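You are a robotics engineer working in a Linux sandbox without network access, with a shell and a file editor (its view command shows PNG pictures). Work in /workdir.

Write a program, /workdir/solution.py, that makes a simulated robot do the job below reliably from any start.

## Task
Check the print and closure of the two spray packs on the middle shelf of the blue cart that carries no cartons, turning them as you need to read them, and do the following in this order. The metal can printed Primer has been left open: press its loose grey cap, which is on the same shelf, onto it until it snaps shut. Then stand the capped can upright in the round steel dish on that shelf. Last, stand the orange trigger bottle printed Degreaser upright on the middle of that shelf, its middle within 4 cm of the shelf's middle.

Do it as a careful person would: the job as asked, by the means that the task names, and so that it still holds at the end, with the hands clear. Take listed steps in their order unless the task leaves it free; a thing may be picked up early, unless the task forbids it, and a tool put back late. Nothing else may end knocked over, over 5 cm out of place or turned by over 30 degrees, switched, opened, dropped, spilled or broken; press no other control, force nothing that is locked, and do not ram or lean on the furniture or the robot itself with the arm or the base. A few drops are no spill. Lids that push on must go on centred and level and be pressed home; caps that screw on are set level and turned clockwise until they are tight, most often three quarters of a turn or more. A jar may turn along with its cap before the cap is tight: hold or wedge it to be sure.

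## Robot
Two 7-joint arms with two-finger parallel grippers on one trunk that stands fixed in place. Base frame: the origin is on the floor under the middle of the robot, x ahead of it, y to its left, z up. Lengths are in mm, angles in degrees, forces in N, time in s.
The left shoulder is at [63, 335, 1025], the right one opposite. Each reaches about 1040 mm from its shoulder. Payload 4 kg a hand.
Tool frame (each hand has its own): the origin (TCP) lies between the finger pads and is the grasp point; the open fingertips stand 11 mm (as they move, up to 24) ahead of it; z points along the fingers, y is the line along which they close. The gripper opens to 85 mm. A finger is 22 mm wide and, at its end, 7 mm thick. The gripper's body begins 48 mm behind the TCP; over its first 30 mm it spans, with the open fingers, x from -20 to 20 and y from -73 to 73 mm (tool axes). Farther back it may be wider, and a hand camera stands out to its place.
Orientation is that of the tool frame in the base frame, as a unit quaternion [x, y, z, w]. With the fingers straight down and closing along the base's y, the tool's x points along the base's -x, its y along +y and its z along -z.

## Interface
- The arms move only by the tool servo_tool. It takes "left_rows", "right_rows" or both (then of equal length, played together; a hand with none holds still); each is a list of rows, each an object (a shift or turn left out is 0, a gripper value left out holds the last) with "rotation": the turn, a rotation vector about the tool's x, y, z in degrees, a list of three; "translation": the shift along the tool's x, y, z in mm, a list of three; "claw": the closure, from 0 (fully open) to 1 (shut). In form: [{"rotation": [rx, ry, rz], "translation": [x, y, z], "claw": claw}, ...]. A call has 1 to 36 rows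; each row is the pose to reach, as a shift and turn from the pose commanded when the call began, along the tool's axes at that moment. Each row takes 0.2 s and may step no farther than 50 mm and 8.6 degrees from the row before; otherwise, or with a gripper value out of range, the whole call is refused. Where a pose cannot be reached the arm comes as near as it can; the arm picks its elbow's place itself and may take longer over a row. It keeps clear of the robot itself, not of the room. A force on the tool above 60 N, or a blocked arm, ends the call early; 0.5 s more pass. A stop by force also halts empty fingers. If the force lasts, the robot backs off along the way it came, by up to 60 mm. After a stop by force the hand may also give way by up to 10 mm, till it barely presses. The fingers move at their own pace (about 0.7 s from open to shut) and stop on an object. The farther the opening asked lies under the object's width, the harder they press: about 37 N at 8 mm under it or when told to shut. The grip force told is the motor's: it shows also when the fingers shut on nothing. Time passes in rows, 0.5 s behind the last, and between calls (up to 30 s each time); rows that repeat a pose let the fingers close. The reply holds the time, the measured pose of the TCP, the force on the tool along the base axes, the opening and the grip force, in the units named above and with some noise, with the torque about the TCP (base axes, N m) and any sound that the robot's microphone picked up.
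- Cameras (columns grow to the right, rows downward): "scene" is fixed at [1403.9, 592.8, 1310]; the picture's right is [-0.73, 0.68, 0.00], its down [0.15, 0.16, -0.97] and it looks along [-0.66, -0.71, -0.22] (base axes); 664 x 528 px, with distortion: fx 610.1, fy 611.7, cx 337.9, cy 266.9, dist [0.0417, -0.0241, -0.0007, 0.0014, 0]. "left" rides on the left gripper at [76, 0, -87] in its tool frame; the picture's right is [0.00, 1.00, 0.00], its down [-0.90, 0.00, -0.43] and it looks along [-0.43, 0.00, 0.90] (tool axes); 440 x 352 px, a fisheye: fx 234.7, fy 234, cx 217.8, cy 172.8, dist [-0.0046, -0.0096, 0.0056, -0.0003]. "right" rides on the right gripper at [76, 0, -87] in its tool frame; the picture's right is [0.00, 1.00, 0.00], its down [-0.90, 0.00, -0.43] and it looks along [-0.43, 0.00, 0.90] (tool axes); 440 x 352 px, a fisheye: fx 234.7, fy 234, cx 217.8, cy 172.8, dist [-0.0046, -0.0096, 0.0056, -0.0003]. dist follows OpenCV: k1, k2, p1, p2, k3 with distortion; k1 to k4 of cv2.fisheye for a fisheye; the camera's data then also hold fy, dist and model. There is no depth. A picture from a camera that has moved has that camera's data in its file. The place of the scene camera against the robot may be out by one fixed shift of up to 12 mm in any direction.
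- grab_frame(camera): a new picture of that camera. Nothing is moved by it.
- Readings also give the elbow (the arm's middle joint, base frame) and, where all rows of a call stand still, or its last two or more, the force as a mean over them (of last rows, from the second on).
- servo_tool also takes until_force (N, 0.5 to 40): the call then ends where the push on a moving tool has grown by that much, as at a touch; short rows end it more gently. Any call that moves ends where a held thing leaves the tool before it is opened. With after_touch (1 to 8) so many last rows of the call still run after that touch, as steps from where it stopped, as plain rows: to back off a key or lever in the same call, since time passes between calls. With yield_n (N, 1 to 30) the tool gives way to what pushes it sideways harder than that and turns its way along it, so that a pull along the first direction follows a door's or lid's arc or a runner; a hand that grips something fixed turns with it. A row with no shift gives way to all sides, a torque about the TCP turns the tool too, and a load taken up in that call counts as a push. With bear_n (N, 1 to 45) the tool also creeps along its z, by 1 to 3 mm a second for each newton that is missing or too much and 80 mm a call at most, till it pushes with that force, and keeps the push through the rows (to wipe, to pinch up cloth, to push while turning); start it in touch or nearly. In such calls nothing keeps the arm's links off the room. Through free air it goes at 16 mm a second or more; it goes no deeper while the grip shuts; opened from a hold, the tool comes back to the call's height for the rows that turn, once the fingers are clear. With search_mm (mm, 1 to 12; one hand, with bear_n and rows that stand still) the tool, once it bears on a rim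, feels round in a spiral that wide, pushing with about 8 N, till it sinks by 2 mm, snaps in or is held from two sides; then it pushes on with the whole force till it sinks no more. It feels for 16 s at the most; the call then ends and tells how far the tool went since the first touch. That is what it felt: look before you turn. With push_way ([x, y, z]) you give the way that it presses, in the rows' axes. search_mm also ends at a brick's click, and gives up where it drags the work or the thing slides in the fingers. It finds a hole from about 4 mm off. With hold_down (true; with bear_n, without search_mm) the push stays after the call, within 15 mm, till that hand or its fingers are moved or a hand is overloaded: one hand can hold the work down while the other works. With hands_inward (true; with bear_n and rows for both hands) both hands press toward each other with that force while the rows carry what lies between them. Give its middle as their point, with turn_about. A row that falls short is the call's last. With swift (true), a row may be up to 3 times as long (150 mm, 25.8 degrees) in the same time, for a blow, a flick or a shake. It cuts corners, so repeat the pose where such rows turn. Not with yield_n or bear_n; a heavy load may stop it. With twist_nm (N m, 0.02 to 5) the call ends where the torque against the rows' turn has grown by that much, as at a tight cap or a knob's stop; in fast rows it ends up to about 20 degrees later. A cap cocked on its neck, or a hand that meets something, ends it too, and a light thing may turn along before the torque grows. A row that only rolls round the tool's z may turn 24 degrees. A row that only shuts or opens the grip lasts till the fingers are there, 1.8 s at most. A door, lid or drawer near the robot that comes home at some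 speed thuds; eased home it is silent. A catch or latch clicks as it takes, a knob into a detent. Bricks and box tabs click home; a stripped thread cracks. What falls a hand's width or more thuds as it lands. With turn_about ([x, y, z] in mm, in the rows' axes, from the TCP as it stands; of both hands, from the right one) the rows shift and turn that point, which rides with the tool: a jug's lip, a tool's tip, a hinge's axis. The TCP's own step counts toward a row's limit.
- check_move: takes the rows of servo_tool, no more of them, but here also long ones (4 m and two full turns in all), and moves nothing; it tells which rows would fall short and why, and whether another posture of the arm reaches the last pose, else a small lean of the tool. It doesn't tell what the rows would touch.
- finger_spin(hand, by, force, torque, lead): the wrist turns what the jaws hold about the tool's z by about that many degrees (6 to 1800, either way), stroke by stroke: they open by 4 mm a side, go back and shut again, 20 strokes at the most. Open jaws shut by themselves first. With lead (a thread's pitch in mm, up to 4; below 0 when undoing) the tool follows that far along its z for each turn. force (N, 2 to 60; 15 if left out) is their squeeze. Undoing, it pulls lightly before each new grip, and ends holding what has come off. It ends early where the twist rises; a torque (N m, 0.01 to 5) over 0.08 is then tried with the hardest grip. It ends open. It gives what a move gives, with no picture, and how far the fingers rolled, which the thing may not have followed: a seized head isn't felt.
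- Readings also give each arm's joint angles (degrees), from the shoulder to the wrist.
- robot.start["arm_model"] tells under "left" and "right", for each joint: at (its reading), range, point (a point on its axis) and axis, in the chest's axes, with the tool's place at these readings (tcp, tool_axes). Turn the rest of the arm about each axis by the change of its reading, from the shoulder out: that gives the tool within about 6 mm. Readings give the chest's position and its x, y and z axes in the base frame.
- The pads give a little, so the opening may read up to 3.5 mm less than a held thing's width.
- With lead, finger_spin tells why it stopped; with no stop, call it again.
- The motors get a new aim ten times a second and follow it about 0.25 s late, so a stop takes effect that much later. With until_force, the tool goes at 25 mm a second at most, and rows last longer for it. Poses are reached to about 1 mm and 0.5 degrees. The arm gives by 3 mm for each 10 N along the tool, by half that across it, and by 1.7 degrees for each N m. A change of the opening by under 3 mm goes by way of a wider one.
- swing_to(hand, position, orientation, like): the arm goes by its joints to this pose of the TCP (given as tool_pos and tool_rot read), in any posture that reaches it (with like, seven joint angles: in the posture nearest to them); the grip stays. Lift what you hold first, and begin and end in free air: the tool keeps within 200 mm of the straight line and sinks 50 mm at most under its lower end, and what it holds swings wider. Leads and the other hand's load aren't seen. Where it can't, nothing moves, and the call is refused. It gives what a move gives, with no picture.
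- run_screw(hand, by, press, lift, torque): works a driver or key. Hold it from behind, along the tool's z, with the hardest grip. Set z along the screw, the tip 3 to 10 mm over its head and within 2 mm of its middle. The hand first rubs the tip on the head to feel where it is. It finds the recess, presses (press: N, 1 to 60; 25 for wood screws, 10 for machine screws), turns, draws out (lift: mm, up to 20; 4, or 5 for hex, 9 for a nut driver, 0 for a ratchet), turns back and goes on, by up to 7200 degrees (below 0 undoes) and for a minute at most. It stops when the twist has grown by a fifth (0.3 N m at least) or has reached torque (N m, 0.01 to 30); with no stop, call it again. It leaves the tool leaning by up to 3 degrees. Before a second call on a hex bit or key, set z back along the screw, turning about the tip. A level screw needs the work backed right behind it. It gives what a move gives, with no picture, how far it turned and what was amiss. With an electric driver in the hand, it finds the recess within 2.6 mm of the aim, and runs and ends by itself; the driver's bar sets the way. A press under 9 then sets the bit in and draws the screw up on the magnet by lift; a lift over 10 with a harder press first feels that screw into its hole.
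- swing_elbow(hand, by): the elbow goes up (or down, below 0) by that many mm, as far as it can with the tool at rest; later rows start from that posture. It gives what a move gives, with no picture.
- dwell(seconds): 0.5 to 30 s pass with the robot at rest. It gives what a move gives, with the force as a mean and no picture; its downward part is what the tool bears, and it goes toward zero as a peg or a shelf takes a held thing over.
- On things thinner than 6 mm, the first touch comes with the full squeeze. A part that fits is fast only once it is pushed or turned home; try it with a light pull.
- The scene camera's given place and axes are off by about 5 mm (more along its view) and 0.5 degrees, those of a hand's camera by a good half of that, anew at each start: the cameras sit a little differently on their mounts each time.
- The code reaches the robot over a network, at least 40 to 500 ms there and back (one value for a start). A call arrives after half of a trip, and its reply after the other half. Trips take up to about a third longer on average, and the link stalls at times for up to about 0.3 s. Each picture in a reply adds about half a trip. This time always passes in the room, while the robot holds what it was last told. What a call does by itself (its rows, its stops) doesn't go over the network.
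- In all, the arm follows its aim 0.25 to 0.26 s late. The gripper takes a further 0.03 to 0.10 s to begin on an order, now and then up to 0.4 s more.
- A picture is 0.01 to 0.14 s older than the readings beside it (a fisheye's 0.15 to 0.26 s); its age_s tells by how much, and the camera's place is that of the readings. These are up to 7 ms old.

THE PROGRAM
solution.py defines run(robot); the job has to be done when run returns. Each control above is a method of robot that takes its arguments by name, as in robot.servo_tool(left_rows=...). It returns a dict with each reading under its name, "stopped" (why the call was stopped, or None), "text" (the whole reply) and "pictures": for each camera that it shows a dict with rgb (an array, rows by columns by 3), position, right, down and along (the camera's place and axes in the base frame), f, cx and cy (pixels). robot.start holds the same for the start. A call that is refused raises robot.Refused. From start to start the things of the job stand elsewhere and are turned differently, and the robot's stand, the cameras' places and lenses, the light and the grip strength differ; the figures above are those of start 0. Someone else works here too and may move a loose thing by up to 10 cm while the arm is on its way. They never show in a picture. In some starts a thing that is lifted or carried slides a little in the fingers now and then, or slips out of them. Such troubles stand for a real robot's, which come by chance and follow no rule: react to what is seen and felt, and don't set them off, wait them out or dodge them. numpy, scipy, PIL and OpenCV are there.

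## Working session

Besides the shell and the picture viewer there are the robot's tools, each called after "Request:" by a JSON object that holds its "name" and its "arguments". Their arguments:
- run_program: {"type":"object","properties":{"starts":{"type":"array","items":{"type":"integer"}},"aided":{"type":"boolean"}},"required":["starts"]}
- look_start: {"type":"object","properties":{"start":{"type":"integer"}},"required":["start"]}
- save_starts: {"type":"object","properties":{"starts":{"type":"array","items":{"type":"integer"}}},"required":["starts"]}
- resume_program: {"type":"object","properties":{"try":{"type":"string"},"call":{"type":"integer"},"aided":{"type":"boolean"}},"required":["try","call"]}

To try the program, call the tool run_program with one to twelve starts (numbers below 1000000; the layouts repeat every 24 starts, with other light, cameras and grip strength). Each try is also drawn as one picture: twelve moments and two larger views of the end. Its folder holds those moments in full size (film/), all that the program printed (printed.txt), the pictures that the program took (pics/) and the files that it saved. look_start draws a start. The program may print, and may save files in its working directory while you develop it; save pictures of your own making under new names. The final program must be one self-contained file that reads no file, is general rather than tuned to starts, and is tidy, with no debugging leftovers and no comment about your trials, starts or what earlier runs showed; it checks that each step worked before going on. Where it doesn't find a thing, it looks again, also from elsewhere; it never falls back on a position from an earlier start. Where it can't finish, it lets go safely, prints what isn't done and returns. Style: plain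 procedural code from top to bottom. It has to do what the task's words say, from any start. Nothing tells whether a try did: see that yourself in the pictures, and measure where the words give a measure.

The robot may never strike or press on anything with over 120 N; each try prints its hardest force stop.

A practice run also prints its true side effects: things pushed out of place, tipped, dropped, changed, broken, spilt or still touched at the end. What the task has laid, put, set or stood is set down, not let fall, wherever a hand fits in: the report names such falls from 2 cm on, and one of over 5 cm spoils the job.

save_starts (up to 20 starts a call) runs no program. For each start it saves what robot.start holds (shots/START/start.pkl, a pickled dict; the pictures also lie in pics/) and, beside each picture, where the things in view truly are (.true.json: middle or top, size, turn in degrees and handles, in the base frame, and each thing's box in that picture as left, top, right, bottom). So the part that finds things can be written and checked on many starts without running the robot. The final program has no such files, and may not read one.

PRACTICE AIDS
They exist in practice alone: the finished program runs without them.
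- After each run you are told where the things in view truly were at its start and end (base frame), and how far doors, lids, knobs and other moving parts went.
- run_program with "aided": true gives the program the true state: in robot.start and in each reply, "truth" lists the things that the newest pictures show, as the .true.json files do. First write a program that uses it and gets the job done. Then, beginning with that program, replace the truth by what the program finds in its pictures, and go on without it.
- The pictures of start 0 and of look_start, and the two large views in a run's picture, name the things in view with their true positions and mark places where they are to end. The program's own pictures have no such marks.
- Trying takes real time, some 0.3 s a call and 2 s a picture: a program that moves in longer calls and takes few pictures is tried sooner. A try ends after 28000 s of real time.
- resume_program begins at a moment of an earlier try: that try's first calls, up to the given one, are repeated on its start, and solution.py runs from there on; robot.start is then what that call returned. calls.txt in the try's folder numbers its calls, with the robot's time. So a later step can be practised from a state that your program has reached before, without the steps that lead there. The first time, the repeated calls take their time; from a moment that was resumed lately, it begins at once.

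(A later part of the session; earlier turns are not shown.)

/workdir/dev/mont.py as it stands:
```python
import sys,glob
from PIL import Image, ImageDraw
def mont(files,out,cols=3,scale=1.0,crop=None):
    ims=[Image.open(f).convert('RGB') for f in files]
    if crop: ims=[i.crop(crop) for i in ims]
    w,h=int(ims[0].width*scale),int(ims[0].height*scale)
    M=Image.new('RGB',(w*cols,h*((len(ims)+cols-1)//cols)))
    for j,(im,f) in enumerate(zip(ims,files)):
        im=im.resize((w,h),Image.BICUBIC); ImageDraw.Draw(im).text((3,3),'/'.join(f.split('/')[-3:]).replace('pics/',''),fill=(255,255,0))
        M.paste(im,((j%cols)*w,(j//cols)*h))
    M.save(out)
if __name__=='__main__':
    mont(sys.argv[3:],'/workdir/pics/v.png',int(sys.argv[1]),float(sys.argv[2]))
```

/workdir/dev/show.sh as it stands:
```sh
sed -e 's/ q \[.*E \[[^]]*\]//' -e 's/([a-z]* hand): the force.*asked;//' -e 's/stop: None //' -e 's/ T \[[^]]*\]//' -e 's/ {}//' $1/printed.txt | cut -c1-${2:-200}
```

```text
open t62 stop: None uvz [-103.7 -128.5 1002.1] pitch 5.0 F [-0.5, -0.1, 0.3] T [0.03, -0.01, 0.0] open 85.1 0.2 q [ 28.  58. -35.  93. -37. -75.  44.] E [ 377.  171. 1252.] {}
back t63 stop: None uvz [-189.  -131.9 1013.3] pitch 5.0 F [-0.6, -0.7, 0.0] T [0.0, -0.04, 0.0] open 85.1 0.1 q [ 31.  53. -38. 106. -42. -86.  39.] E [ 350.  163. 1281.] {}
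out t65 stop: None uvz [-272.2  -50.  1041.5] pitch 10.2 F [-1.2, -0.3, 0.0] T [0.0, -0.02, -0.01] open 85.1 0.2 q [ 24.  39. -44. 127. -50. -85.  34.] E [ 302.  232. 1351.] {}
pre degreaser bottle t68 stop: None uvz [ -74.9  149.8 1035.1] pitch 4.2 F [0.6, -1.7, -0.5] T [0.03, -0.02, 0.02] open 42.5 0.0 q [ -7.  48. -33. 110.  -8. -61.  27.] E [ 365.  374. 1310.] {}
at degreaser bottle t71 stop: None uvz [   5.7  147.  1036.8] pitch 4.4 F [-0.4, 0.5, 0.6] T [0.02, -0.02, 0.01] open 42.5 0.0 q [ -5.  53. -32.  93.  -9. -50.  30.] E [ 394.  364. 1282.] {}
grip t73 stop: None uvz [   5.4  147.5 1036.7] pitch 4.4 F [-0.1, -1.2, -0.2] T [-0.03, -0.01, 0.0] open 27.6 25.9 q [ -5.  53. -32.  93.  -9. -50.  30.] E [ 393.  365. 1278.] {}
lift t75 stop: None uvz [   5.7  148.1 1047.7] pitch 4.1 F [-0.6, 0.0, -5.1] T [-0.01, 0.01, -0.02] open 27.6 25.8 q [ -5.  52. -32.  93. -10. -49.  30.] E [ 390.  366. 1286.] {}
       degreaser bottle [   9.  156. 1008.] tilt 0 yaw -91.0 rel [  3.   8. -40.]
carry t78 stop: None uvz [  -3.    -5.7 1049.4] pitch 4.0 F [0.5, 0.2, -5.9] T [-0.02, -0.01, -0.02] open 27.6 25.5 q [ 14.  54. -31.  87. -28. -56.  41.] E [ 388.  256. 1273.] {}
       degreaser bottle [   0.    3. 1010.] tilt 0 yaw -91.0 rel [  3.   9. -39.]
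down t80 stop: stopped in row 10 (left hand): the force on the tool changed by as much as was asked;  uvz [  -2.6   -6.2 1036.6] pitch 4.1 F [1.3, 0.1, -2.3] T [0.03, -0.04, 0.0] open 27.6 25.5 q [ 14.  55. -30.  87. -26. -57.  40.] E [ 394.  258. 1267.] {}
       degreaser bottle [  1.   2. 997.] tilt 0 yaw -91.0 rel [  3.   8. -40.]
open t82 stop: None uvz [  -2.6   -6.2 1036.7] pitch 4.1 F [-0.1, 0.2, -0.3] T [0.03, 0.03, -0.01] open 41.2 0.1 q [ 14.  55. -30.  87. -26. -57.  40.] E [ 394.  258. 1267.] {}
back t83 stop: None uvz [ -93.3   -5.5 1034.1] pitch 4.1 F [-0.8, 0.4, 1.3] T [-0.01, 0.02, 0.03] open 41.2 0.0 q [ 14.  49. -32. 105. -27. -69.  35.] E [ 370.  260. 1304.] {}
out t86 stop: None uvz [-330.1    4.  1043.8] pitch 24.8 F [0.3, -0.5, -0.7] T [0.02, -0.02, -0.01] open 85.1 0.0 q [ 14.  19. -45. 133. -64. -56.  41.] E [ 187.  305. 1425.] {}

start 10: the program ran to its end; ended at 87 s after 62 calls; force stops 0; side effects: none; picture: runs/010_start10/film.png
truly, at the start (base frame, mm): spray can middle [787.0, -181.0, 974.0], turned -90.0 degrees; dish top [815.0, -318.0, 899.0], turned -90.0 degrees; degreaser bottle middle [970.0, -56.0, 997.0], turned -90.0 degrees; left blue cart middle shelf top [935.0, -206.0, 885.0], turned -100.0 degrees
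truly, at the end (base frame, mm): spray can middle [815.0, -319.0, 988.0], turned -91.0 degrees; dish top [815.0, -318.0, 899.0], turned -90.0 degrees; degreaser bottle middle [938.0, -195.0, 997.0], turned -86.0 degrees; left blue cart middle shelf top [935.0, -206.0, 885.0], turned -100.0 degrees; lid middle [815.0, -319.0, 1072.0], turned -90.0 degrees; steel parts dish middle [815.0, -318.0, 906.0], turned -90.0 degrees; degreaser bottle trigger middle [936.0, -165.0, 1065.0], turned to -0.0 degrees (shut 0.0, open 20.0); left blue cart middle [935.0, -206.0, 702.0], turned -100.0 degrees
truly, parts that move: degreaser bottle trigger turns from 0 (shut) to 20 (open) degrees: -0 at the start, -0 to -0 on the way, -0 at the end
49. -20. 105. -22. -64.  24.] E [ 371. -364. 1306.] {}
back t65 stop: None uvz [-189.8 -132.9 1012.8] pitch 5.0 F [-0.2, -0.2, -1.1] T [-0.03, 0.0, -0.03] open 85.2 0.0 q [ -3.  44. -21. 121. -24. -75.  20.] E [ 351. -351. 1327.] {}
out t67 stop: None uvz [-272.6  -48.2 1039.7] pitch 9.9 F [0.4, 0.7, 0.5] T [0.04, 0.01, -0.04] open 85.2 0.1 q [  9.  36. -29. 124. -47. -75.  29.] E [ 301. -297. 1368.] {}
pre degreaser bottle t70 stop: None uvz [ -75.   148.2 1038.8] pitch 4.0 F [-0.2, 0.1, -0.2] T [-0.03, 0.0, 0.01] open 41.7 0.0 q [ 22.  62. -24.  64. -51. -61.  56.] E [ 404. -192. 1221.] {}
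at degreaser bottle t72 stop: None uvz [   4.7  145.4 1038.5] pitch 3.9 F [0.2, -0.2, 0.7] T [-0.03, 0.01, 0.05] open 41.7 0.0 q [ 21.  70. -23.  44. -54. -49.  66.] E [ 432. -192. 1172.] {}
grip t74 stop: None uvz [   4.5  145.8 1038.8] pitch 4.1 F [-0.5, 0.3, -0.6] T [-0.04, 0.01, 0.03] open 31.8 40.4 q [ 21.  70. -23.  44. -54. -49.  66.] E [ 432. -192. 1172.] {}
lift t76 stop: None uvz [   5.2  147.2 1039.2] pitch 4.5 F [0.3, 0.5, -3.9] T [0.05, 0.05, 0.01] open 31.8 40.3 q [ 21.  70. -23.  43. -55. -49.  67.] E [ 432. -192. 1172.] {}
carry t79 stop: None uvz [  -2.5   -6.2 1052.2] pitch 3.6 F [1.0, 1.2, 3.2] T [-0.05, -0.04, 0.04] open 33.1 40.7 q [  5.  58. -23.  72. -37. -51.  46.] E [ 413. -304. 1248.] {}
       degreaser bottle [  1.   5. 999.] tilt 3 yaw -92.0 rel [  4.  11. -53.]
down t81 stop: stopped in row 5 (right hand): the force on the tool changed by as much as was asked;  uvz [  -1.8   -6.3 1051.9] pitch 3.4 F [0.1, 0.3, 1.5] T [0.03, -0.04, 0.02] open 33.1 40.5 q [  6.  58. -23.  72. -37. -51.  45.] E [ 412. -301. 1250.] {}
open t82 stop: None uvz [  -2.1   -5.9 1051. ] pitch 4.4 F [0.0, 0.0, 0.7] T [0.01, 0.02, 0.01] open 41.2 0.1 q [  6.  58. -23.  72. -38. -50.  46.] E [ 415. -302. 1255.] {}
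       degreaser bottle [  1.   8. 998.] tilt 1 yaw -88.0 rel [  3.  14. -53.]
back t84 stop: None uvz [ -93.7   -6.  1053.6] pitch 4.4 F [0.8, 0.2, 0.1] T [0.04, 0.0, -0.03] open 41.2 0.1 q [  7.  50. -25.  91. -38. -62.  40.] E [ 379. -300. 1301.] {}
       degreaser bottle [-11.   8. 999.] tilt 6 yaw -86.0 rel [ 83.  14. -55.]
       degreaser bottle [  6.  12. 998.] tilt 3 yaw -86.0 rel [100.  18. -56.]
out t86 stop: None uvz [-332.     0.1 1049.2] pitch 25.3 F [-0.2, -0.5, 0.3] T [0.03, -0.02, 0.02] open 85.4 0.1 q [ 13.  26. -36. 117. -75. -60.  50.] E [ 238. -296. 1408.] {}
       degreaser bottle [  1.  11. 997.] tilt 0 yaw -86.0 rel [333.  11. -52.]

start 13: the program ran to its end; ended at 111 s after 62 calls; force stops 0; side effects: none; picture: runs/010_start13/film.png
truly, at the start (base frame, mm): spray can middle [687.0, -133.0, 974.0], turned -90.0 degrees; dish top [715.0, -270.0, 899.0], turned -90.0 degrees; degreaser bottle middle [870.0, -8.0, 997.0], turned -90.0 degrees; left blue cart middle shelf top [835.0, -158.0, 885.0], turned -100.0 degrees
truly, at the end (base frame, mm): spray can middle [716.0, -272.0, 988.0], turned -90.0 degrees; dish top [715.0, -270.0, 899.0], turned -90.0 degrees; degreaser bottle middle [836.0, -156.0, 997.0], turned -91.0 degrees; left blue cart middle shelf top [835.0, -158.0, 885.0], turned -100.0 degrees; lid middle [716.0, -272.0, 1072.0], turned -90.0 degrees; steel parts dish middle [715.0, -270.0, 906.0], turned -90.0 degrees; degreaser bottle trigger middle [837.0, -125.0, 1065.0], turned to -0.0 degrees (shut 0.0, open 20.0); left blue cart middle [835.0, -158.0, 702.0], turned -100.0 degrees
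truly, parts that move: degreaser bottle trigger turns from 0 (shut) to 20 (open) degrees: -0 at the start, -0 to -0 on the way, -0 at the end
.0 rel [ 2. -0. 68.]
open t79 stop: None uvz [-100.4 -131.9 1003.2] pitch 4.9 F [-0.6, -1.2, -0.7] T [-0.04, 0.06, 0.0] open 85.3 0.0 q [  5.  45. -18. 122. -29. -78.  18.] E [ 355. -310. 1323.] {}
back t81 stop: None uvz [-189.7 -129.3 1015.5] pitch 4.9 F [0.0, -0.2, 0.4] T [0.02, -0.01, -0.01] open 85.3 0.0 q [ 11.  41. -21. 135. -37. -89.  14.] E [ 331. -286. 1343.] {}
out t83 stop: None uvz [-270.2  -49.4 1040.8] pitch 10.0 F [-0.4, 0.4, 0.6] T [0.01, -0.01, -0.03] open 85.3 0.1 q [ 24.  34. -32. 132. -62. -86.  24.] E [ 272. -239. 1376.] {}
pre degreaser bottle t87 stop: None uvz [ -75.4  148.6 1037.4] pitch 4.1 F [-0.5, -0.2, 0.4] T [-0.02, 0.01, 0.02] open 41.6 0.1 q [ 30.  57. -24.  78. -55. -73.  50.] E [ 370. -158. 1256.] {}
at degreaser bottle t90 stop: None uvz [   5.   147.2 1038.4] pitch 4.1 F [-0.5, -0.9, -0.3] T [0.0, -0.04, -0.01] open 41.6 0.1 q [ 27.  62. -22.  64. -54. -63.  56.] E [ 394. -173. 1224.] {}
grip t92 stop: None uvz [   4.6  147.3 1039.6] pitch 4.1 F [-0.6, -1.4, 1.2] T [0.08, 0.05, 0.0] open 32.0 38.0 q [ 27.  62. -22.  64. -54. -63.  56.] E [ 395. -170. 1227.] {}
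lift t96 stop: None uvz [   5.4  147.8 1049.8] pitch 3.9 F [0.1, -0.2, -5.2] T [-0.03, 0.04, 0.0] open 32.0 37.8 q [ 27.  61. -22.  64. -54. -62.  57.] E [ 391. -171. 1229.] {}
       degreaser bottle [   9.  155. 1008.] tilt 1 yaw -91.0 rel [  4.   7. -42.]
carry t99 stop: None uvz [  -3.5   -4.4 1050.4] pitch 3.9 F [-0.2, -0.3, -6.0] T [0.0, 0.02, -0.01] open 32.0 37.6 q [ 12.  50. -22.  91. -41. -63.  39.] E [ 372. -269. 1298.] {}
       degreaser bottle [   0.    3. 1008.] tilt 1 yaw -91.0 rel [  4.   8. -42.]
down t103 stop: stopped in row 8 (right hand): the force on the tool changed by as much as was asked;  uvz [  -3.5   -4.7 1039.5] pitch 3.7 F [0.2, -1.4, -3.5] T [0.0, 0.01, 0.03] open 32.0 38.1 q [ 13.  51. -21.  91. -41. -64.  38.] E [ 380. -264. 1287.] {}
       degreaser bottle [  0.   3. 997.] tilt 1 yaw -91.0 rel [  4.   8. -42.]
open t104 stop: None uvz [  -4.2   -5.3 1039.8] pitch 4.1 F [-0.1, 0.1, -0.5] T [0.01, 0.01, 0.02] open 40.8 0.1 q [ 13.  51. -21.  91. -41. -64.  38.] E [ 381. -262. 1292.] {}
back t106 stop: None uvz [ -96.    -6.1 1040.3] pitch 4.1 F [0.5, 0.1, 0.4] T [-0.01, 0.0, 0.0] open 40.8 0.0 q [ 16.  46. -24. 106. -44. -75.  33.] E [ 348. -253. 1323.] {}
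out t110 stop: None uvz [-331.7    0.4 1047.2] pitch 25.1 F [-0.5, -0.5, -0.6] T [0.03, 0.0, 0.02] open 85.4 0.0 q [ 27.  24. -40. 122. -86. -73.  44.] E [ 209. -261. 1409.] {}

start 15: the program ran to its end; ended at 82 s after 62 calls; force stops 0; side effects: none; picture: runs/010_start15/film.png
truly, at the start (base frame, mm): spray can middle [787.0, 109.0, 974.0], turned -90.0 degrees; dish top [815.0, -28.0, 899.0], turned -90.0 degrees; degreaser bottle middle [970.0, 234.0, 997.0], turned -90.0 degrees; left blue cart middle shelf top [935.0, 84.0, 885.0], turned -100.0 degrees
truly, at the end (base frame, mm): spray can middle [816.0, -28.0, 988.0], turned -90.0 degrees; dish top [815.0, -28.0, 899.0], turned -90.0 degrees; degreaser bottle middle [934.0, 85.0, 997.0], turned -90.0 degrees; left blue cart middle shelf top [935.0, 84.0, 885.0], turned -100.0 degrees; lid middle [816.0, -28.0, 1072.0], turned -90.0 degrees; steel parts dish middle [815.0, -28.0, 906.0], turned -90.0 degrees; degreaser bottle trigger middle [934.0, 115.0, 1065.0], turned to -0.0 degrees (shut 0.0, open 20.0); left blue cart middle [935.0, 84.0, 702.0], turned -100.0 degrees
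truly, parts that move: degreaser bottle trigger turns from 0 (shut) to 20 (open) degrees: -0 at the start, -0 to -0 on the way, -0 at the end
0.0 rel [ 3. -0. 68.]
open t59 stop: None uvz [-101.  -131.6 1002.5] pitch 5.0 F [-0.1, 0.6, 0.2] T [0.01, -0.02, -0.01] open 84.9 0.1 q [  9.  66. -48.  85. -23. -65.  54.] E [ 437.  279. 1203.] {}
back t61 stop: None uvz [-189.2 -131.  1013.9] pitch 5.0 F [-0.4, -0.2, -0.2] T [-0.02, -0.01, -0.01] open 84.9 0.0 q [  8.  60. -51. 102. -26. -78.  50.] E [ 419.  287. 1239.] {}
out t62 stop: None uvz [-269.3  -50.1 1036.9] pitch 10.0 F [-0.2, -1.1, 0.2] T [0.04, 0.03, 0.0] open 84.9 0.0 q [ -4.  48. -56. 121. -30. -76.  46.] E [ 368.  360. 1309.] {}
pre degreaser bottle t65 stop: None uvz [ -75.   146.6 1035.9] pitch 3.9 F [-0.6, 1.1, -1.5] T [0.01, -0.03, 0.06] open 41.6 0.0 q [-24.  62. -51.  89.  -0. -44.  44.] E [ 399.  484. 1226.] {}
at degreaser bottle t68 stop: None uvz [   5.7  147.2 1035.7] pitch 3.8 F [-0.1, -0.5, -0.2] T [-0.01, 0.0, 0.0] open 41.6 0.2 q [-16.  68. -49.  69.  -1. -32.  45.] E [ 432.  446. 1188.] {}
grip t69 stop: None uvz [   6.2  146.7 1035.9] pitch 3.9 F [0.4, -0.7, 1.0] T [0.09, 0.04, -0.02] open 27.4 36.8 q [-16.  68. -48.  69.  -1. -32.  45.] E [ 430.  446. 1188.] {}
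lift t71 stop: None uvz [   5.6  146.3 1048.1] pitch 4.1 F [0.2, 0.4, -5.6] T [-0.03, 0.02, 0.0] open 27.4 36.5 q [-16.  66. -48.  69.  -3. -31.  45.] E [ 426.  441. 1198.] {}
       degreaser bottle [   8.  155. 1009.] tilt 1 yaw -90.0 rel [  3.   8. -39.]
carry t74 stop: None uvz [  -3.    -5.3 1048.1] pitch 4.1 F [0.4, 0.5, -5.3] T [-0.01, 0.06, -0.02] open 27.4 36.7 q [ -0.  64. -44.  70. -18. -42.  52.] E [ 439.  342. 1212.] {}
       degreaser bottle [  -1.    3. 1009.] tilt 1 yaw -90.0 rel [  3.   8. -39.]
down t76 stop: stopped in row 9 (left hand): the force on the tool changed by as much as was asked;  uvz [  -3.1   -6.2 1036. ] pitch 4.1 F [0.2, 0.0, -3.3] T [0.05, -0.01, -0.02] open 27.4 36.5 q [ -0.  66. -44.  70. -17. -43.  51.] E [ 442.  339. 1205.] {}
       degreaser bottle [ -0.   2. 997.] tilt 1 yaw -90.0 rel [  3.   8. -39.]
open t77 stop: None uvz [  -3.1   -6.4 1036.4] pitch 3.9 F [0.4, -0.8, 0.2] T [0.0, -0.01, 0.03] open 40.7 0.0 q [ -0.  65. -44.  70. -17. -43.  51.] E [ 440.  340. 1204.] {}
back t80 stop: None uvz [ -93.    -6.9 1034.5] pitch 4.0 F [-0.8, -0.1, 0.2] T [-0.01, 0.0, -0.01] open 41.1 0.1 q [ -5.  59. -46.  92. -15. -57.  46.] E [ 419.  370. 1245.] {}
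out t82 stop: None uvz [-331.    -0.3 1043.3] pitch 24.7 F [0.3, 0.0, -0.7] T [0.02, 0.05, -0.04] open 85.0 0.2 q [-16.  28. -56. 126. -47. -48.  48.] E [ 240.  386. 1401.] {}

start 17: the program ran to its end; ended at 80 s after 62 calls; force stops 0; side effects: none; picture: runs/010_start17/film.png
truly, at the start (base frame, mm): spray can middle [787.0, 133.0, 974.0], turned -90.0 degrees; dish top [815.0, -4.0, 899.0], turned -90.0 degrees; degreaser bottle middle [970.0, 258.0, 997.0], turned -90.0 degrees; left blue cart middle shelf top [935.0, 108.0, 885.0], turned -100.0 degrees
truly, at the end (base frame, mm): spray can middle [816.0, -3.0, 988.0], turned -90.0 degrees; dish top [815.0, -4.0, 899.0], turned -90.0 degrees; degreaser bottle middle [936.0, 111.0, 997.0], turned -89.0 degrees; left blue cart middle shelf top [935.0, 108.0, 885.0], turned -100.0 degrees; lid middle [816.0, -3.0, 1072.0], turned -90.0 degrees; steel parts dish middle [815.0, -4.0, 906.0], turned -90.0 degrees; degreaser bottle trigger middle [935.0, 141.0, 1065.0], turned to -0.0 degrees (shut 0.0, open 20.0); left blue cart middle [935.0, 108.0, 702.0], turned -100.0 degrees
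truly, parts that move: degreaser bottle trigger turns from 0 (shut) to 20 (open) degrees: -0 at the start, -0 to -0 on the way, -0 at the end
 yaw -90.0 rel [ 3. -0. 69.]
open t59 stop: None uvz [ -99.9 -130.6 1002.7] pitch 5.0 F [0.2, -0.7, 0.0] T [0.01, -0.01, 0.03] open 85.4 0.0 q [  7.  64. -46.  88. -22. -64.  51.] E [ 433.  296. 1216.] {}
back t60 stop: None uvz [-189.5 -131.5 1015.4] pitch 5.0 F [-0.1, 0.3, -0.8] T [0.0, 0.02, -0.02] open 85.4 0.0 q [  6.  58. -49. 105. -25. -77.  48.] E [ 411.  301. 1253.] {}
out t62 stop: None uvz [-272.   -52.1 1039. ] pitch 9.9 F [0.1, -0.6, 0.3] T [0.02, 0.05, -0.05] open 85.4 0.0 q [ -7.  46. -54. 124. -28. -75.  43.] E [ 355.  374. 1320.] {}
pre degreaser bottle t64 stop: None uvz [ -76.   147.3 1034.9] pitch 4.2 F [0.5, -0.8, 0.3] T [0.05, 0.03, 0.04] open 41.4 0.1 q [-26.  62. -50.  89.   2. -42.  41.] E [ 387.  499. 1230.] {}
at degreaser bottle t66 stop: None uvz [   4.4  147.1 1036.5] pitch 4.2 F [0.3, -0.1, 0.4] T [0.0, 0.05, -0.03] open 41.4 0.0 q [-18.  67. -47.  70.   1. -31.  41.] E [ 422.  456. 1195.] {}
grip t68 stop: None uvz [   3.9  147.  1036.6] pitch 4.2 F [0.3, 0.0, 0.4] T [-0.1, -0.01, 0.01] open 27.6 23.5 q [-18.  67. -47.  70.   2. -31.  41.] E [ 423.  459. 1199.] {}
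lift t70 stop: None uvz [   5.6  146.9 1048.1] pitch 4.2 F [-0.2, 0.2, -5.3] T [-0.02, 0.0, -0.04] open 27.6 24.1 q [-18.  65. -46.  69.   0. -30.  41.] E [ 422.  455. 1205.] {}
       degreaser bottle [  10.  155. 1009.] tilt 0 yaw -90.0 rel [  5.   8. -39.]
carry t72 stop: None uvz [  -2.7   -4.9 1048. ] pitch 4.3 F [0.4, -0.1, -5.0] T [0.03, 0.0, -0.02] open 27.6 24.1 q [ -3.  63. -43.  72. -17. -41.  50.] E [ 429.  355. 1217.] {}
       degreaser bottle [   1.    3. 1009.] tilt 0 yaw -90.0 rel [  4.   8. -39.]
down t75 stop: stopped in row 9 (left hand): the force on the tool changed by as much as was asked;  uvz [  -3.3   -6.1 1036.7] pitch 4.1 F [0.9, 0.8, -2.3] T [0.01, -0.02, -0.01] open 27.6 23.6 q [ -2.  64. -43.  72. -15. -42.  49.] E [ 437.  357. 1214.] {}
       degreaser bottle [  2.   2. 997.] tilt 0 yaw -90.0 rel [  5.   8. -40.]
open t76 stop: None uvz [  -2.5   -6.6 1036.9] pitch 4.1 F [0.5, -0.5, -0.7] T [-0.02, -0.01, 0.02] open 41.4 0.1 q [ -3.  64. -43.  72. -14. -42.  49.] E [ 436.  354. 1211.] {}
back t77 stop: None uvz [ -92.1   -7.9 1039.2] pitch 4.2 F [0.1, -0.1, -0.2] T [0.03, -0.04, 0.01] open 41.4 0.1 q [ -7.  58. -45.  93. -14. -55.  45.] E [ 409.  380. 1255.] {}
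out t80 stop: None uvz [-330.6    2.2 1047.3] pitch 24.6 F [-1.0, 0.1, 0.1] T [0.03, 0.01, 0.0] open 85.0 0.1 q [-20.  25. -54. 128. -42. -43.  44.] E [ 222.  399. 1410.] {}

start 18: the program ran to its end; ended at 100 s after 62 calls; force stops 0; side effects: none; picture: runs/010_start18/film.png
truly, at the start (base frame, mm): spray can middle [636.0, 83.0, 974.0], turned -90.0 degrees; dish top [664.0, -53.0, 899.0], turned -90.0 degrees; degreaser bottle middle [819.0, 209.0, 997.0], turned -90.0 degrees; left blue cart middle shelf top [784.0, 58.0, 885.0], turned -100.0 degrees; steel parts dish middle [664.0, -53.0, 906.0], turned -90.0 degrees; lid middle [649.0, 200.0, 911.0], turned -90.0 degrees
truly, at the end (base frame, mm): spray can middle [665.0, -54.0, 988.0], turned -91.0 degrees; dish top [664.0, -54.0, 899.0], turned -90.0 degrees; degreaser bottle middle [781.0, 66.0, 997.0], turned -101.0 degrees; left blue cart middle shelf top [784.0, 58.0, 885.0], turned -100.0 degrees; lid middle [665.0, -54.0, 1072.0], turned -90.0 degrees; steel parts dish middle [664.0, -54.0, 906.0], turned -90.0 degrees; degreaser bottle trigger middle [787.0, 96.0, 1065.0], turned to -0.0 degrees (shut 0.0, open 20.0); left blue cart middle [784.0, 58.0, 702.0], turned -100.0 degrees
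truly, parts that move: degreaser bottle trigger turns from 0 (shut) to 20 (open) degrees: -0 at the start, -0 to -0 on the way, -0 at the end
, -0.8] T [-0.01, 0.03, 0.02] open 85.4 0.0 q [ 23.  54. -49. 119. -40. -98.  39.] E [ 373.  203. 1276.] {'stops so far': 1}
out t75 stop: None uvz [-270.9  -49.  1041. ] pitch 10.2 F [-0.6, 1.1, -0.1] T [-0.03, -0.01, 0.0] open 85.4 0.0 q [ 15.  42. -58. 138. -50. -98.  34.] E [ 332.  265. 1340.] {'stops so far': 1}
pre degreaser bottle t78 stop: None uvz [ -75.   146.3 1036.8] pitch 4.1 F [0.0, 0.1, -0.1] T [0.01, 0.0, -0.03] open 42.6 0.1 q [-22.  50. -45. 119.  -4. -66.  34.] E [ 351.  453. 1302.] {'stops so far': 1}
at degreaser bottle t81 stop: None uvz [   5.7  146.  1035.9] pitch 4.2 F [0.5, -0.1, -0.4] T [0.02, -0.03, 0.03] open 42.6 0.0 q [-18.  54. -43. 103.  -4. -56.  36.] E [ 381.  439. 1279.] {'stops so far': 1}
grip t83 stop: None uvz [   6.2  146.  1036.4] pitch 4.1 F [0.5, -0.8, -0.4] T [0.03, -0.01, 0.02] open 27.5 21.1 q [-18.  54. -43. 103.  -4. -56.  36.] E [ 381.  439. 1279.] {'stops so far': 1}
lift t86 stop: None uvz [   7.1  146.3 1048.2] pitch 4.2 F [-0.1, 0.4, -5.4] T [0.01, 0.01, -0.02] open 27.5 20.6 q [-18.  53. -45. 103.  -6. -54.  37.] E [ 372.  440. 1283.] {'stops so far': 1}
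       degreaser bottle [   9.  155. 1009.] tilt 0 yaw -90.0 rel [  2.   9. -39.]
carry t90 stop: None uvz [  -1.8   -6.6 1048. ] pitch 4.2 F [0.5, 0.0, -4.9] T [0.05, 0.04, 0.01] open 27.5 21.0 q [  1.  54. -45. 100. -22. -65.  45.] E [ 395.  332. 1276.] {'stops so far': 1}
       degreaser bottle [   1.    2. 1009.] tilt 0 yaw -90.0 rel [  2.   9. -39.]
down t93 stop: stopped in row 9 (left hand): the force on the tool changed by as much as was asked;  uvz [  -2.6   -6.9 1036.3] pitch 4.2 F [0.9, -0.6, -3.8] T [0.05, -0.03, -0.02] open 27.5 21.0 q [  2.  55. -44. 100. -21. -66.  44.] E [ 405.  326. 1269.] {'stops so far': 1}
       degreaser bottle [ -0.   1. 997.] tilt 0 yaw -90.0 rel [  2.   8. -39.]
open t94 stop: None uvz [  -3.5   -6.2 1036.7] pitch 3.9 F [-0.8, 1.0, -1.0] T [0.0, -0.02, 0.02] open 41.3 0.1 q [  2.  55. -44. 100. -20. -66.  44.] E [ 403.  326. 1269.] {'stops so far': 1}
       degreaser bottle [ -4.   7. 997.] tilt 0 yaw -101.0 rel [ -1.  14. -40.]
back t96 stop: None uvz [ -93.5   -5.1 1036.3] pitch 3.8 F [-0.7, -0.7, 1.1] T [0.02, 0.03, 0.0] open 41.3 0.0 q [  1.  51. -46. 117. -23. -79.  39.] E [ 383.  329. 1296.] {'stops so far': 1}
out t99 stop: None uvz [-331.8    1.8 1044.5] pitch 24.8 F [-0.1, 0.3, -1.0] T [-0.04, -0.01, 0.01] open 85.4 0.0 q [ -6.  17. -70. 142. -66. -62.  39.] E [ 176.  353. 1428.] {'stops so far': 1}
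```

```bash
cd /workdir
sh dev/show.sh runs/010_start5 130 | sed -n '/^bear/,/^out/p'; echo ----; sh dev/show.sh runs/010_start18 230 | grep -m3 -B1 "stops so far"; echo ---; for i in 2 3 4 5 7 8 9 10 13 15 17 18; do echo $i $(grep -c "heard" runs/010_start$i/printed.txt) $(grep -o "'heard': '[a-z]*'" runs/010_start$i/printed.txt) $(grep -c "out of reach" runs/010_start$i/printed.txt) $(grep -E "^ +lid" runs/010_start$i/printed.txt | head -12 | sed -e 's/.*rel//' | tr -d ' ' | tr '\n' ' '); done
```

```text
bear t41 uvz [-155.4   -1.  1067.1] pitch -1.6 F [-0.3, 1.7, 19.4] open 64.4 26.1 {'heard': 'snap'}
unload t42 uvz [-154.3   -1.4 1067.4] pitch 0.2 F [-0.2, -0.4, 5.3] open 64.4 25.7
open t44 uvz [-155.2   -1.8 1061.2] pitch 1.1 F [-0.5, -0.6, 0.2] open 85.3 0.1
back t45 uvz [-230.8    0.5 1066.2] pitch 0.2 F [-0.3, 0.3, -0.9] open 85.3 0.0
pre spray can t46 uvz [-228.4   -0.8  995.4] pitch 5.0 F [-0.4, 0.4, 0.8] open 85.3 0.1
at spray can t48 uvz [-155.2   -1.1  990.7] pitch 5.1 F [-0.8, 0.4, 0.2] open 85.3 0.0
grip t50 uvz [-155.3   -1.1  991.1] pitch 5.1 F [0.3, -0.1, 0.1] open 65.2 25.4
lift t52 uvz [-154.5   -1.4 1042.3] pitch 5.3 F [-0.1, -0.5, -3.8] open 64.7 25.1
       spray can [-151.   -1.  996.] tilt 0 yaw -92.0 rel [  3.   0. -46.]
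       lid [-151.   -1. 1080.] tilt 0 yaw -92.0 rel [ 3.  0. 38.]
carry t56 uvz [-100.2 -121.8 1045.5] pitch 5.3 F [0.3, 7.0, -1.3] open 68.2 25.3 {'heard': 'pop'}
       spray can [-105. -111.  996.] tilt 17 yaw -93.0 rel [ -5.  11. -50.]
       dish [ -75. -194.  899.] tilt None yaw -93.0 rel [  25.  -72. -146.]
       lid [ -84. -127. 1077.] tilt 18 yaw -96.0 rel [16. -5. 32.]
down t57 stop: stopped in row 5   uvz [ -99.4 -121.7 1040. ] pitch 5.2 F [0.3, 0.9, -3.5] open 68.2 25.3
       spray can [-106. -111.  990.] tilt 18 yaw -94.0 rel [ -7.  11. -50.]
       lid [ -82. -126. 1071.] tilt 20 yaw -96.0 rel [17. -5. 31.]
open t59 uvz [ -99.8 -122.2 1039.2] pitch 5.1 F [0.2, 0.5, -0.9] open 85.0 0.0
       spray can [-118. -102.  979.] tilt 12 yaw -96.0 rel [-18.  20. -60.]
       lid [ -90. -123. 1057.] tilt 40 yaw -103.0 rel [10. -1. 18.]
back t60 uvz [-190.  -130.1 1014.9] pitch 5.1 F [0.5, 0.0, -0.5] open 85.0 0.0
       spray can [-158. -120.  979.] tilt 30 yaw -89.0 rel [ 32.  10. -36.]
       lid [-162. -157. 1058.] tilt 28 yaw -91.0 rel [ 28. -26.  43.]
out t62 uvz [-269.   -49.7 1040.5] pitch 10.1 F [-0.4, -1.0, 0.6] open 85.0 0.0
----
swing t12 uvz [-330.2    0.7 1045. ] pitch 25.1 F [-1.7, -0.4, -0.5] open 85.3 0.0 {'stops so far': 1}
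--
       lid [-158.  116.  911.] tilt 0 yaw -90.0 rel [ 173.  116. -134.]
pre lid t15 uvz [-227.2  116.3  965.4] pitch 23.9 F [0.0, 0.0, -0.7] open 85.3 0.1 {'stops so far': 1}
at lid t18 uvz [-160.5  116.6  924.8] pitch 23.9 F [-0.6, -0.2, -1.0] open 85.3 0.1 {'stops so far': 1}
---
2 1 'heard': 'snap' 0 [172.117.-134.] [4.0.-14.] [5.1.-14.] [4.0.-14.] [5.-0.-10.] [6.0.-10.] [5.-0.-10.] [5.-0.-10.] [5.-0.-11.] [2.0.67.] [2.-0.67.] [3.1.68.]
3 1 'heard': 'snap' 0 [173.117.-134.] [3.0.-14.] [3.0.-14.] [2.0.-13.] [5.1.-10.] [7.0.-9.] [6.0.-9.] [5.0.-9.] [5.0.-10.] [3.-0.67.] [3.-0.67.] [3.0.67.]
4 1 'heard': 'snap' 0 [172.116.-134.] [3.1.-14.] [3.-0.-14.] [3.-1.-14.] [5.-0.-12.] [6.-1.-11.] [6.0.-10.] [5.0.-11.] [5.-0.-11.] [5.0.67.] [5.0.67.] [4.0.67.]
5 3 'heard': 'snap' 'heard': 'pop' 'heard': 'thud' 0 [172.116.-134.] [3.-0.-14.] [3.-0.-14.] [3.-0.-14.] [4.-0.-10.] [5.-0.-9.] [4.0.-9.] [4.-0.-10.] [3.-0.-10.] [3.0.38.] [16.-5.32.] [17.-5.31.]
7 1 'heard': 'snap' 0 [172.116.-134.] [4.-0.-15.] [1.0.-16.] [1.1.-15.] [4.0.-10.] [3.-1.-12.] [2.0.-12.] [2.-0.-12.] [2.-0.-12.] [4.0.68.] [4.0.67.] [4.-0.68.]
8 1 'heard': 'snap' 0 [172.117.-134.] [4.-0.-14.] [4.0.-14.] [4.0.-14.] [3.-0.-10.] [5.1.-9.] [5.-0.-9.] [4.0.-9.] [4.-0.-9.] [4.0.69.] [5.-1.68.] [4.-1.68.]
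9 1 'heard': 'snap' 0 [173.116.-134.] [2.-0.-15.] [3.0.-15.] [3.-0.-15.] [3.0.-10.] [5.-0.-9.] [5.1.-9.] [3.-0.-10.] [4.0.-10.] [5.-0.70.] [5.0.70.] [5.0.70.]
10 1 'heard': 'snap' 0 [173.117.-134.] [4.0.-14.] [4.-1.-14.] [4.-0.-14.] [5.-1.-10.] [6.-0.-9.] [6.1.-9.] [5.0.-10.] [5.-0.-10.] [4.1.70.] [4.0.63.] [4.0.63.]
13 1 'heard': 'snap' 0 [172.116.-134.] [2.0.-14.] [2.-1.-14.] [3.0.-14.] [4.-1.-9.] [5.0.-9.] [4.0.-9.] [5.0.-9.] [5.-0.-10.] [0.-3.-11.] [2.-0.68.] [3.0.68.]
15 1 'heard': 'snap' 0 [173.116.-134.] [3.0.-14.] [3.-0.-14.] [3.1.-14.] [5.-0.-10.] [6.-0.-10.] [5.1.-10.] [4.-0.-10.] [5.-0.-10.] [4.0.68.] [4.-0.68.] [3.-0.68.]
17 1 'heard': 'snap' 0 [172.116.-134.] [4.0.-15.] [4.-0.-15.] [4.-0.-14.] [5.-0.-10.] [6.0.-9.] [5.0.-9.] [5.-0.-9.] [4.-0.-10.] [3.-0.68.] [3.1.68.] [3.-0.69.]
18 1 'heard': 'snap' 0 [173.116.-134.] [4.-0.-15.] [3.0.-15.] [4.-0.-14.] [5.0.-10.] [5.1.-10.] [6.-0.-10.] [3.-0.-11.] [2.0.-12.] [2.-0.68.] [2.0.68.] [2.-0.68.]
```

```bash
cd /workdir; sh dev/show.sh runs/010_start13 120 | sed -n '/^over/,/^grip/p'; echo ---; sh dev/show.sh runs/010_start10 120 | sed -n '/^at spray/,/^open/p'; echo; head -4 runs/010_start18/calls.txt; head -3 runs/010_start17/calls.txt; head -1 runs/010_start18/printed.txt; for i in 2 3 4 5 7 8 9 10 13 15 17 18; do echo $i $(grep -c "^back [ls]\|^back de" runs/010_start$i/printed.txt) $(grep "^grip" runs/010_start$i/printed.txt | head -1 | grep -o "open [0-9. ]*"); done | tr '\n' ';'; cd dev; python3 mont.py 4 1 $(ls ../runs/010_start5/pics/0*_left.png | sed -n '11,18p')
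```

```text
over t45 uvz [-155.3   -2.4 1103.2] pitch -5.1 F [0.9, 0.4, 0.7] open 64.7 37.2
       lid [-151.   -2. 1094.] tilt 5 yaw -90.0 rel [ 4.  0. -9.]
level t47 uvz [-155.4   -2.4 1086.1] pitch 0.1 F [0.3, 0.4, -0.2] open 64.7 37.2
       lid [-151.   -2. 1077.] tilt 0 yaw -90.0 rel [ 5.  0. -9.]
touch t50 stop: stopped in row 12   uvz [-154.6   -1.9 1068.5] pitch -0.1 F [0.7, 0.4, 0.9] open 64.7 37.1
       lid [-150.   -2. 1059.] tilt 0 yaw -90.0 rel [  5.  -0. -10.]
bear t54 uvz [-154.9   -1.7 1067.3] pitch -0.9 F [-0.6, 0.0, 19.8] open 64.7 37.5 {'heard': 'snap'}
unload t56 uvz [-154.6   -1.3 1067.9] pitch 0.7 F [1.5, 1.2, -2.3] open 64.7 37.6
open t57 uvz [-154.7   -1.2 1068.7] pitch 0.1 F [-0.3, 0.0, 0.1] open 85.1 0.0
       spray can [-155.   -4.  974.] tilt 0 yaw -89.0 rel [  0.  -3. -95.]
       lid [-155.   -4. 1058.] tilt 0 yaw -89.0 rel [  0.  -3. -11.]
back t58 uvz [-230.3   -1.7 1065.6] pitch 0.2 F [0.1, -0.2, -0.1] open 85.1 0.0
pre spray can t61 uvz [-229.8   -5.   994.3] pitch 5.0 F [0.4, -0.2, -0.8] open 85.1 0.0
at spray can t64 uvz [-155.8   -4.7  988.9] pitch 5.1 F [-0.2, 0.2, 0.1] open 85.1 0.1
grip t66 uvz [-156.3   -4.6  989.5] pitch 5.1 F [0.0, 0.2, -1.0] open 65.4 38.1
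---
at spray can t51 uvz [-153.4   -1.2  987.8] pitch 5.0 F [0.3, -0.4, -0.2] open 85.2 0.1
grip t53 uvz [-153.8   -1.   988.4] pitch 4.9 F [-0.4, -0.7, 0.2] open 64.8 41.1
lift t56 uvz [-152.3   -1.4 1041.5] pitch 5.0 F [-0.1, 0.5, -4.9] open 64.8 40.7
       spray can [-149.   -1. 1027.] tilt 0 yaw -90.0 rel [  3.   0. -14.]
       lid [-148.   -1. 1111.] tilt 0 yaw -90.0 rel [ 4.  1. 70.]
carry t58 uvz [-103.2 -132.5 1039.7] pitch 5.0 F [-0.3, -0.6, -3.6] open 64.8 40.4
       spray can [-100. -132. 1019.] tilt 0 yaw -91.0 rel [  4.   0. -21.]
       lid [-100. -132. 1103.] tilt 0 yaw -90.0 rel [ 4.  0. 63.]
down t62 stop: stopped in row 13   uvz [-102.5 -132.4 1008.8] pitch 5.0 F [-0.4, -0.1, -2.1] open 64.8 40.2
       spray can [ -99. -132.  988.] tilt 0 yaw -91.0 rel [  4.   0. -21.]
       lid [ -99. -132. 1072.] tilt 0 yaw -90.0 rel [ 4.  0. 63.]
open t64 uvz [-103.4 -132.1 1010.3] pitch 5.0 F [-0.1, -1.1, 0.4] open 85.2 0.0

1 3.2 s swing_to
2 12.5 s swing_to
3 12.8 s grab_frame
4 15.2 s servo_tool
1 4.8 s swing_to
2 12.8 s swing_to
3 12.9 s grab_frame
swing t12 stop: None uvz [-330.2    0.7 1045. ] pitch 25.1 F [-1.7, -0.4, -0.5] T [-0.01, 0.0, -0.02] open 85.3 0.0 q [ -6.  18. -70. 141. -67. -63.  40.] E [ 180.  352. 1425.] {'stops so far': 1}
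2 0 open 64.9 40.9;3 0 open 64.8 33.2;4 0 open 64.8 36.4;5 0 open 64.8 25.2;7 0 open 64.7 19.5;8 0 open 64.8 37.1;9 0 open 64.5 26.0;10 0 open 64.6 40.2;13 0 open 64.6 37.2;15 0 open 64.9 36.7;17 0 open 64.9 23.8;18 0 open 65.0 20.8;
```

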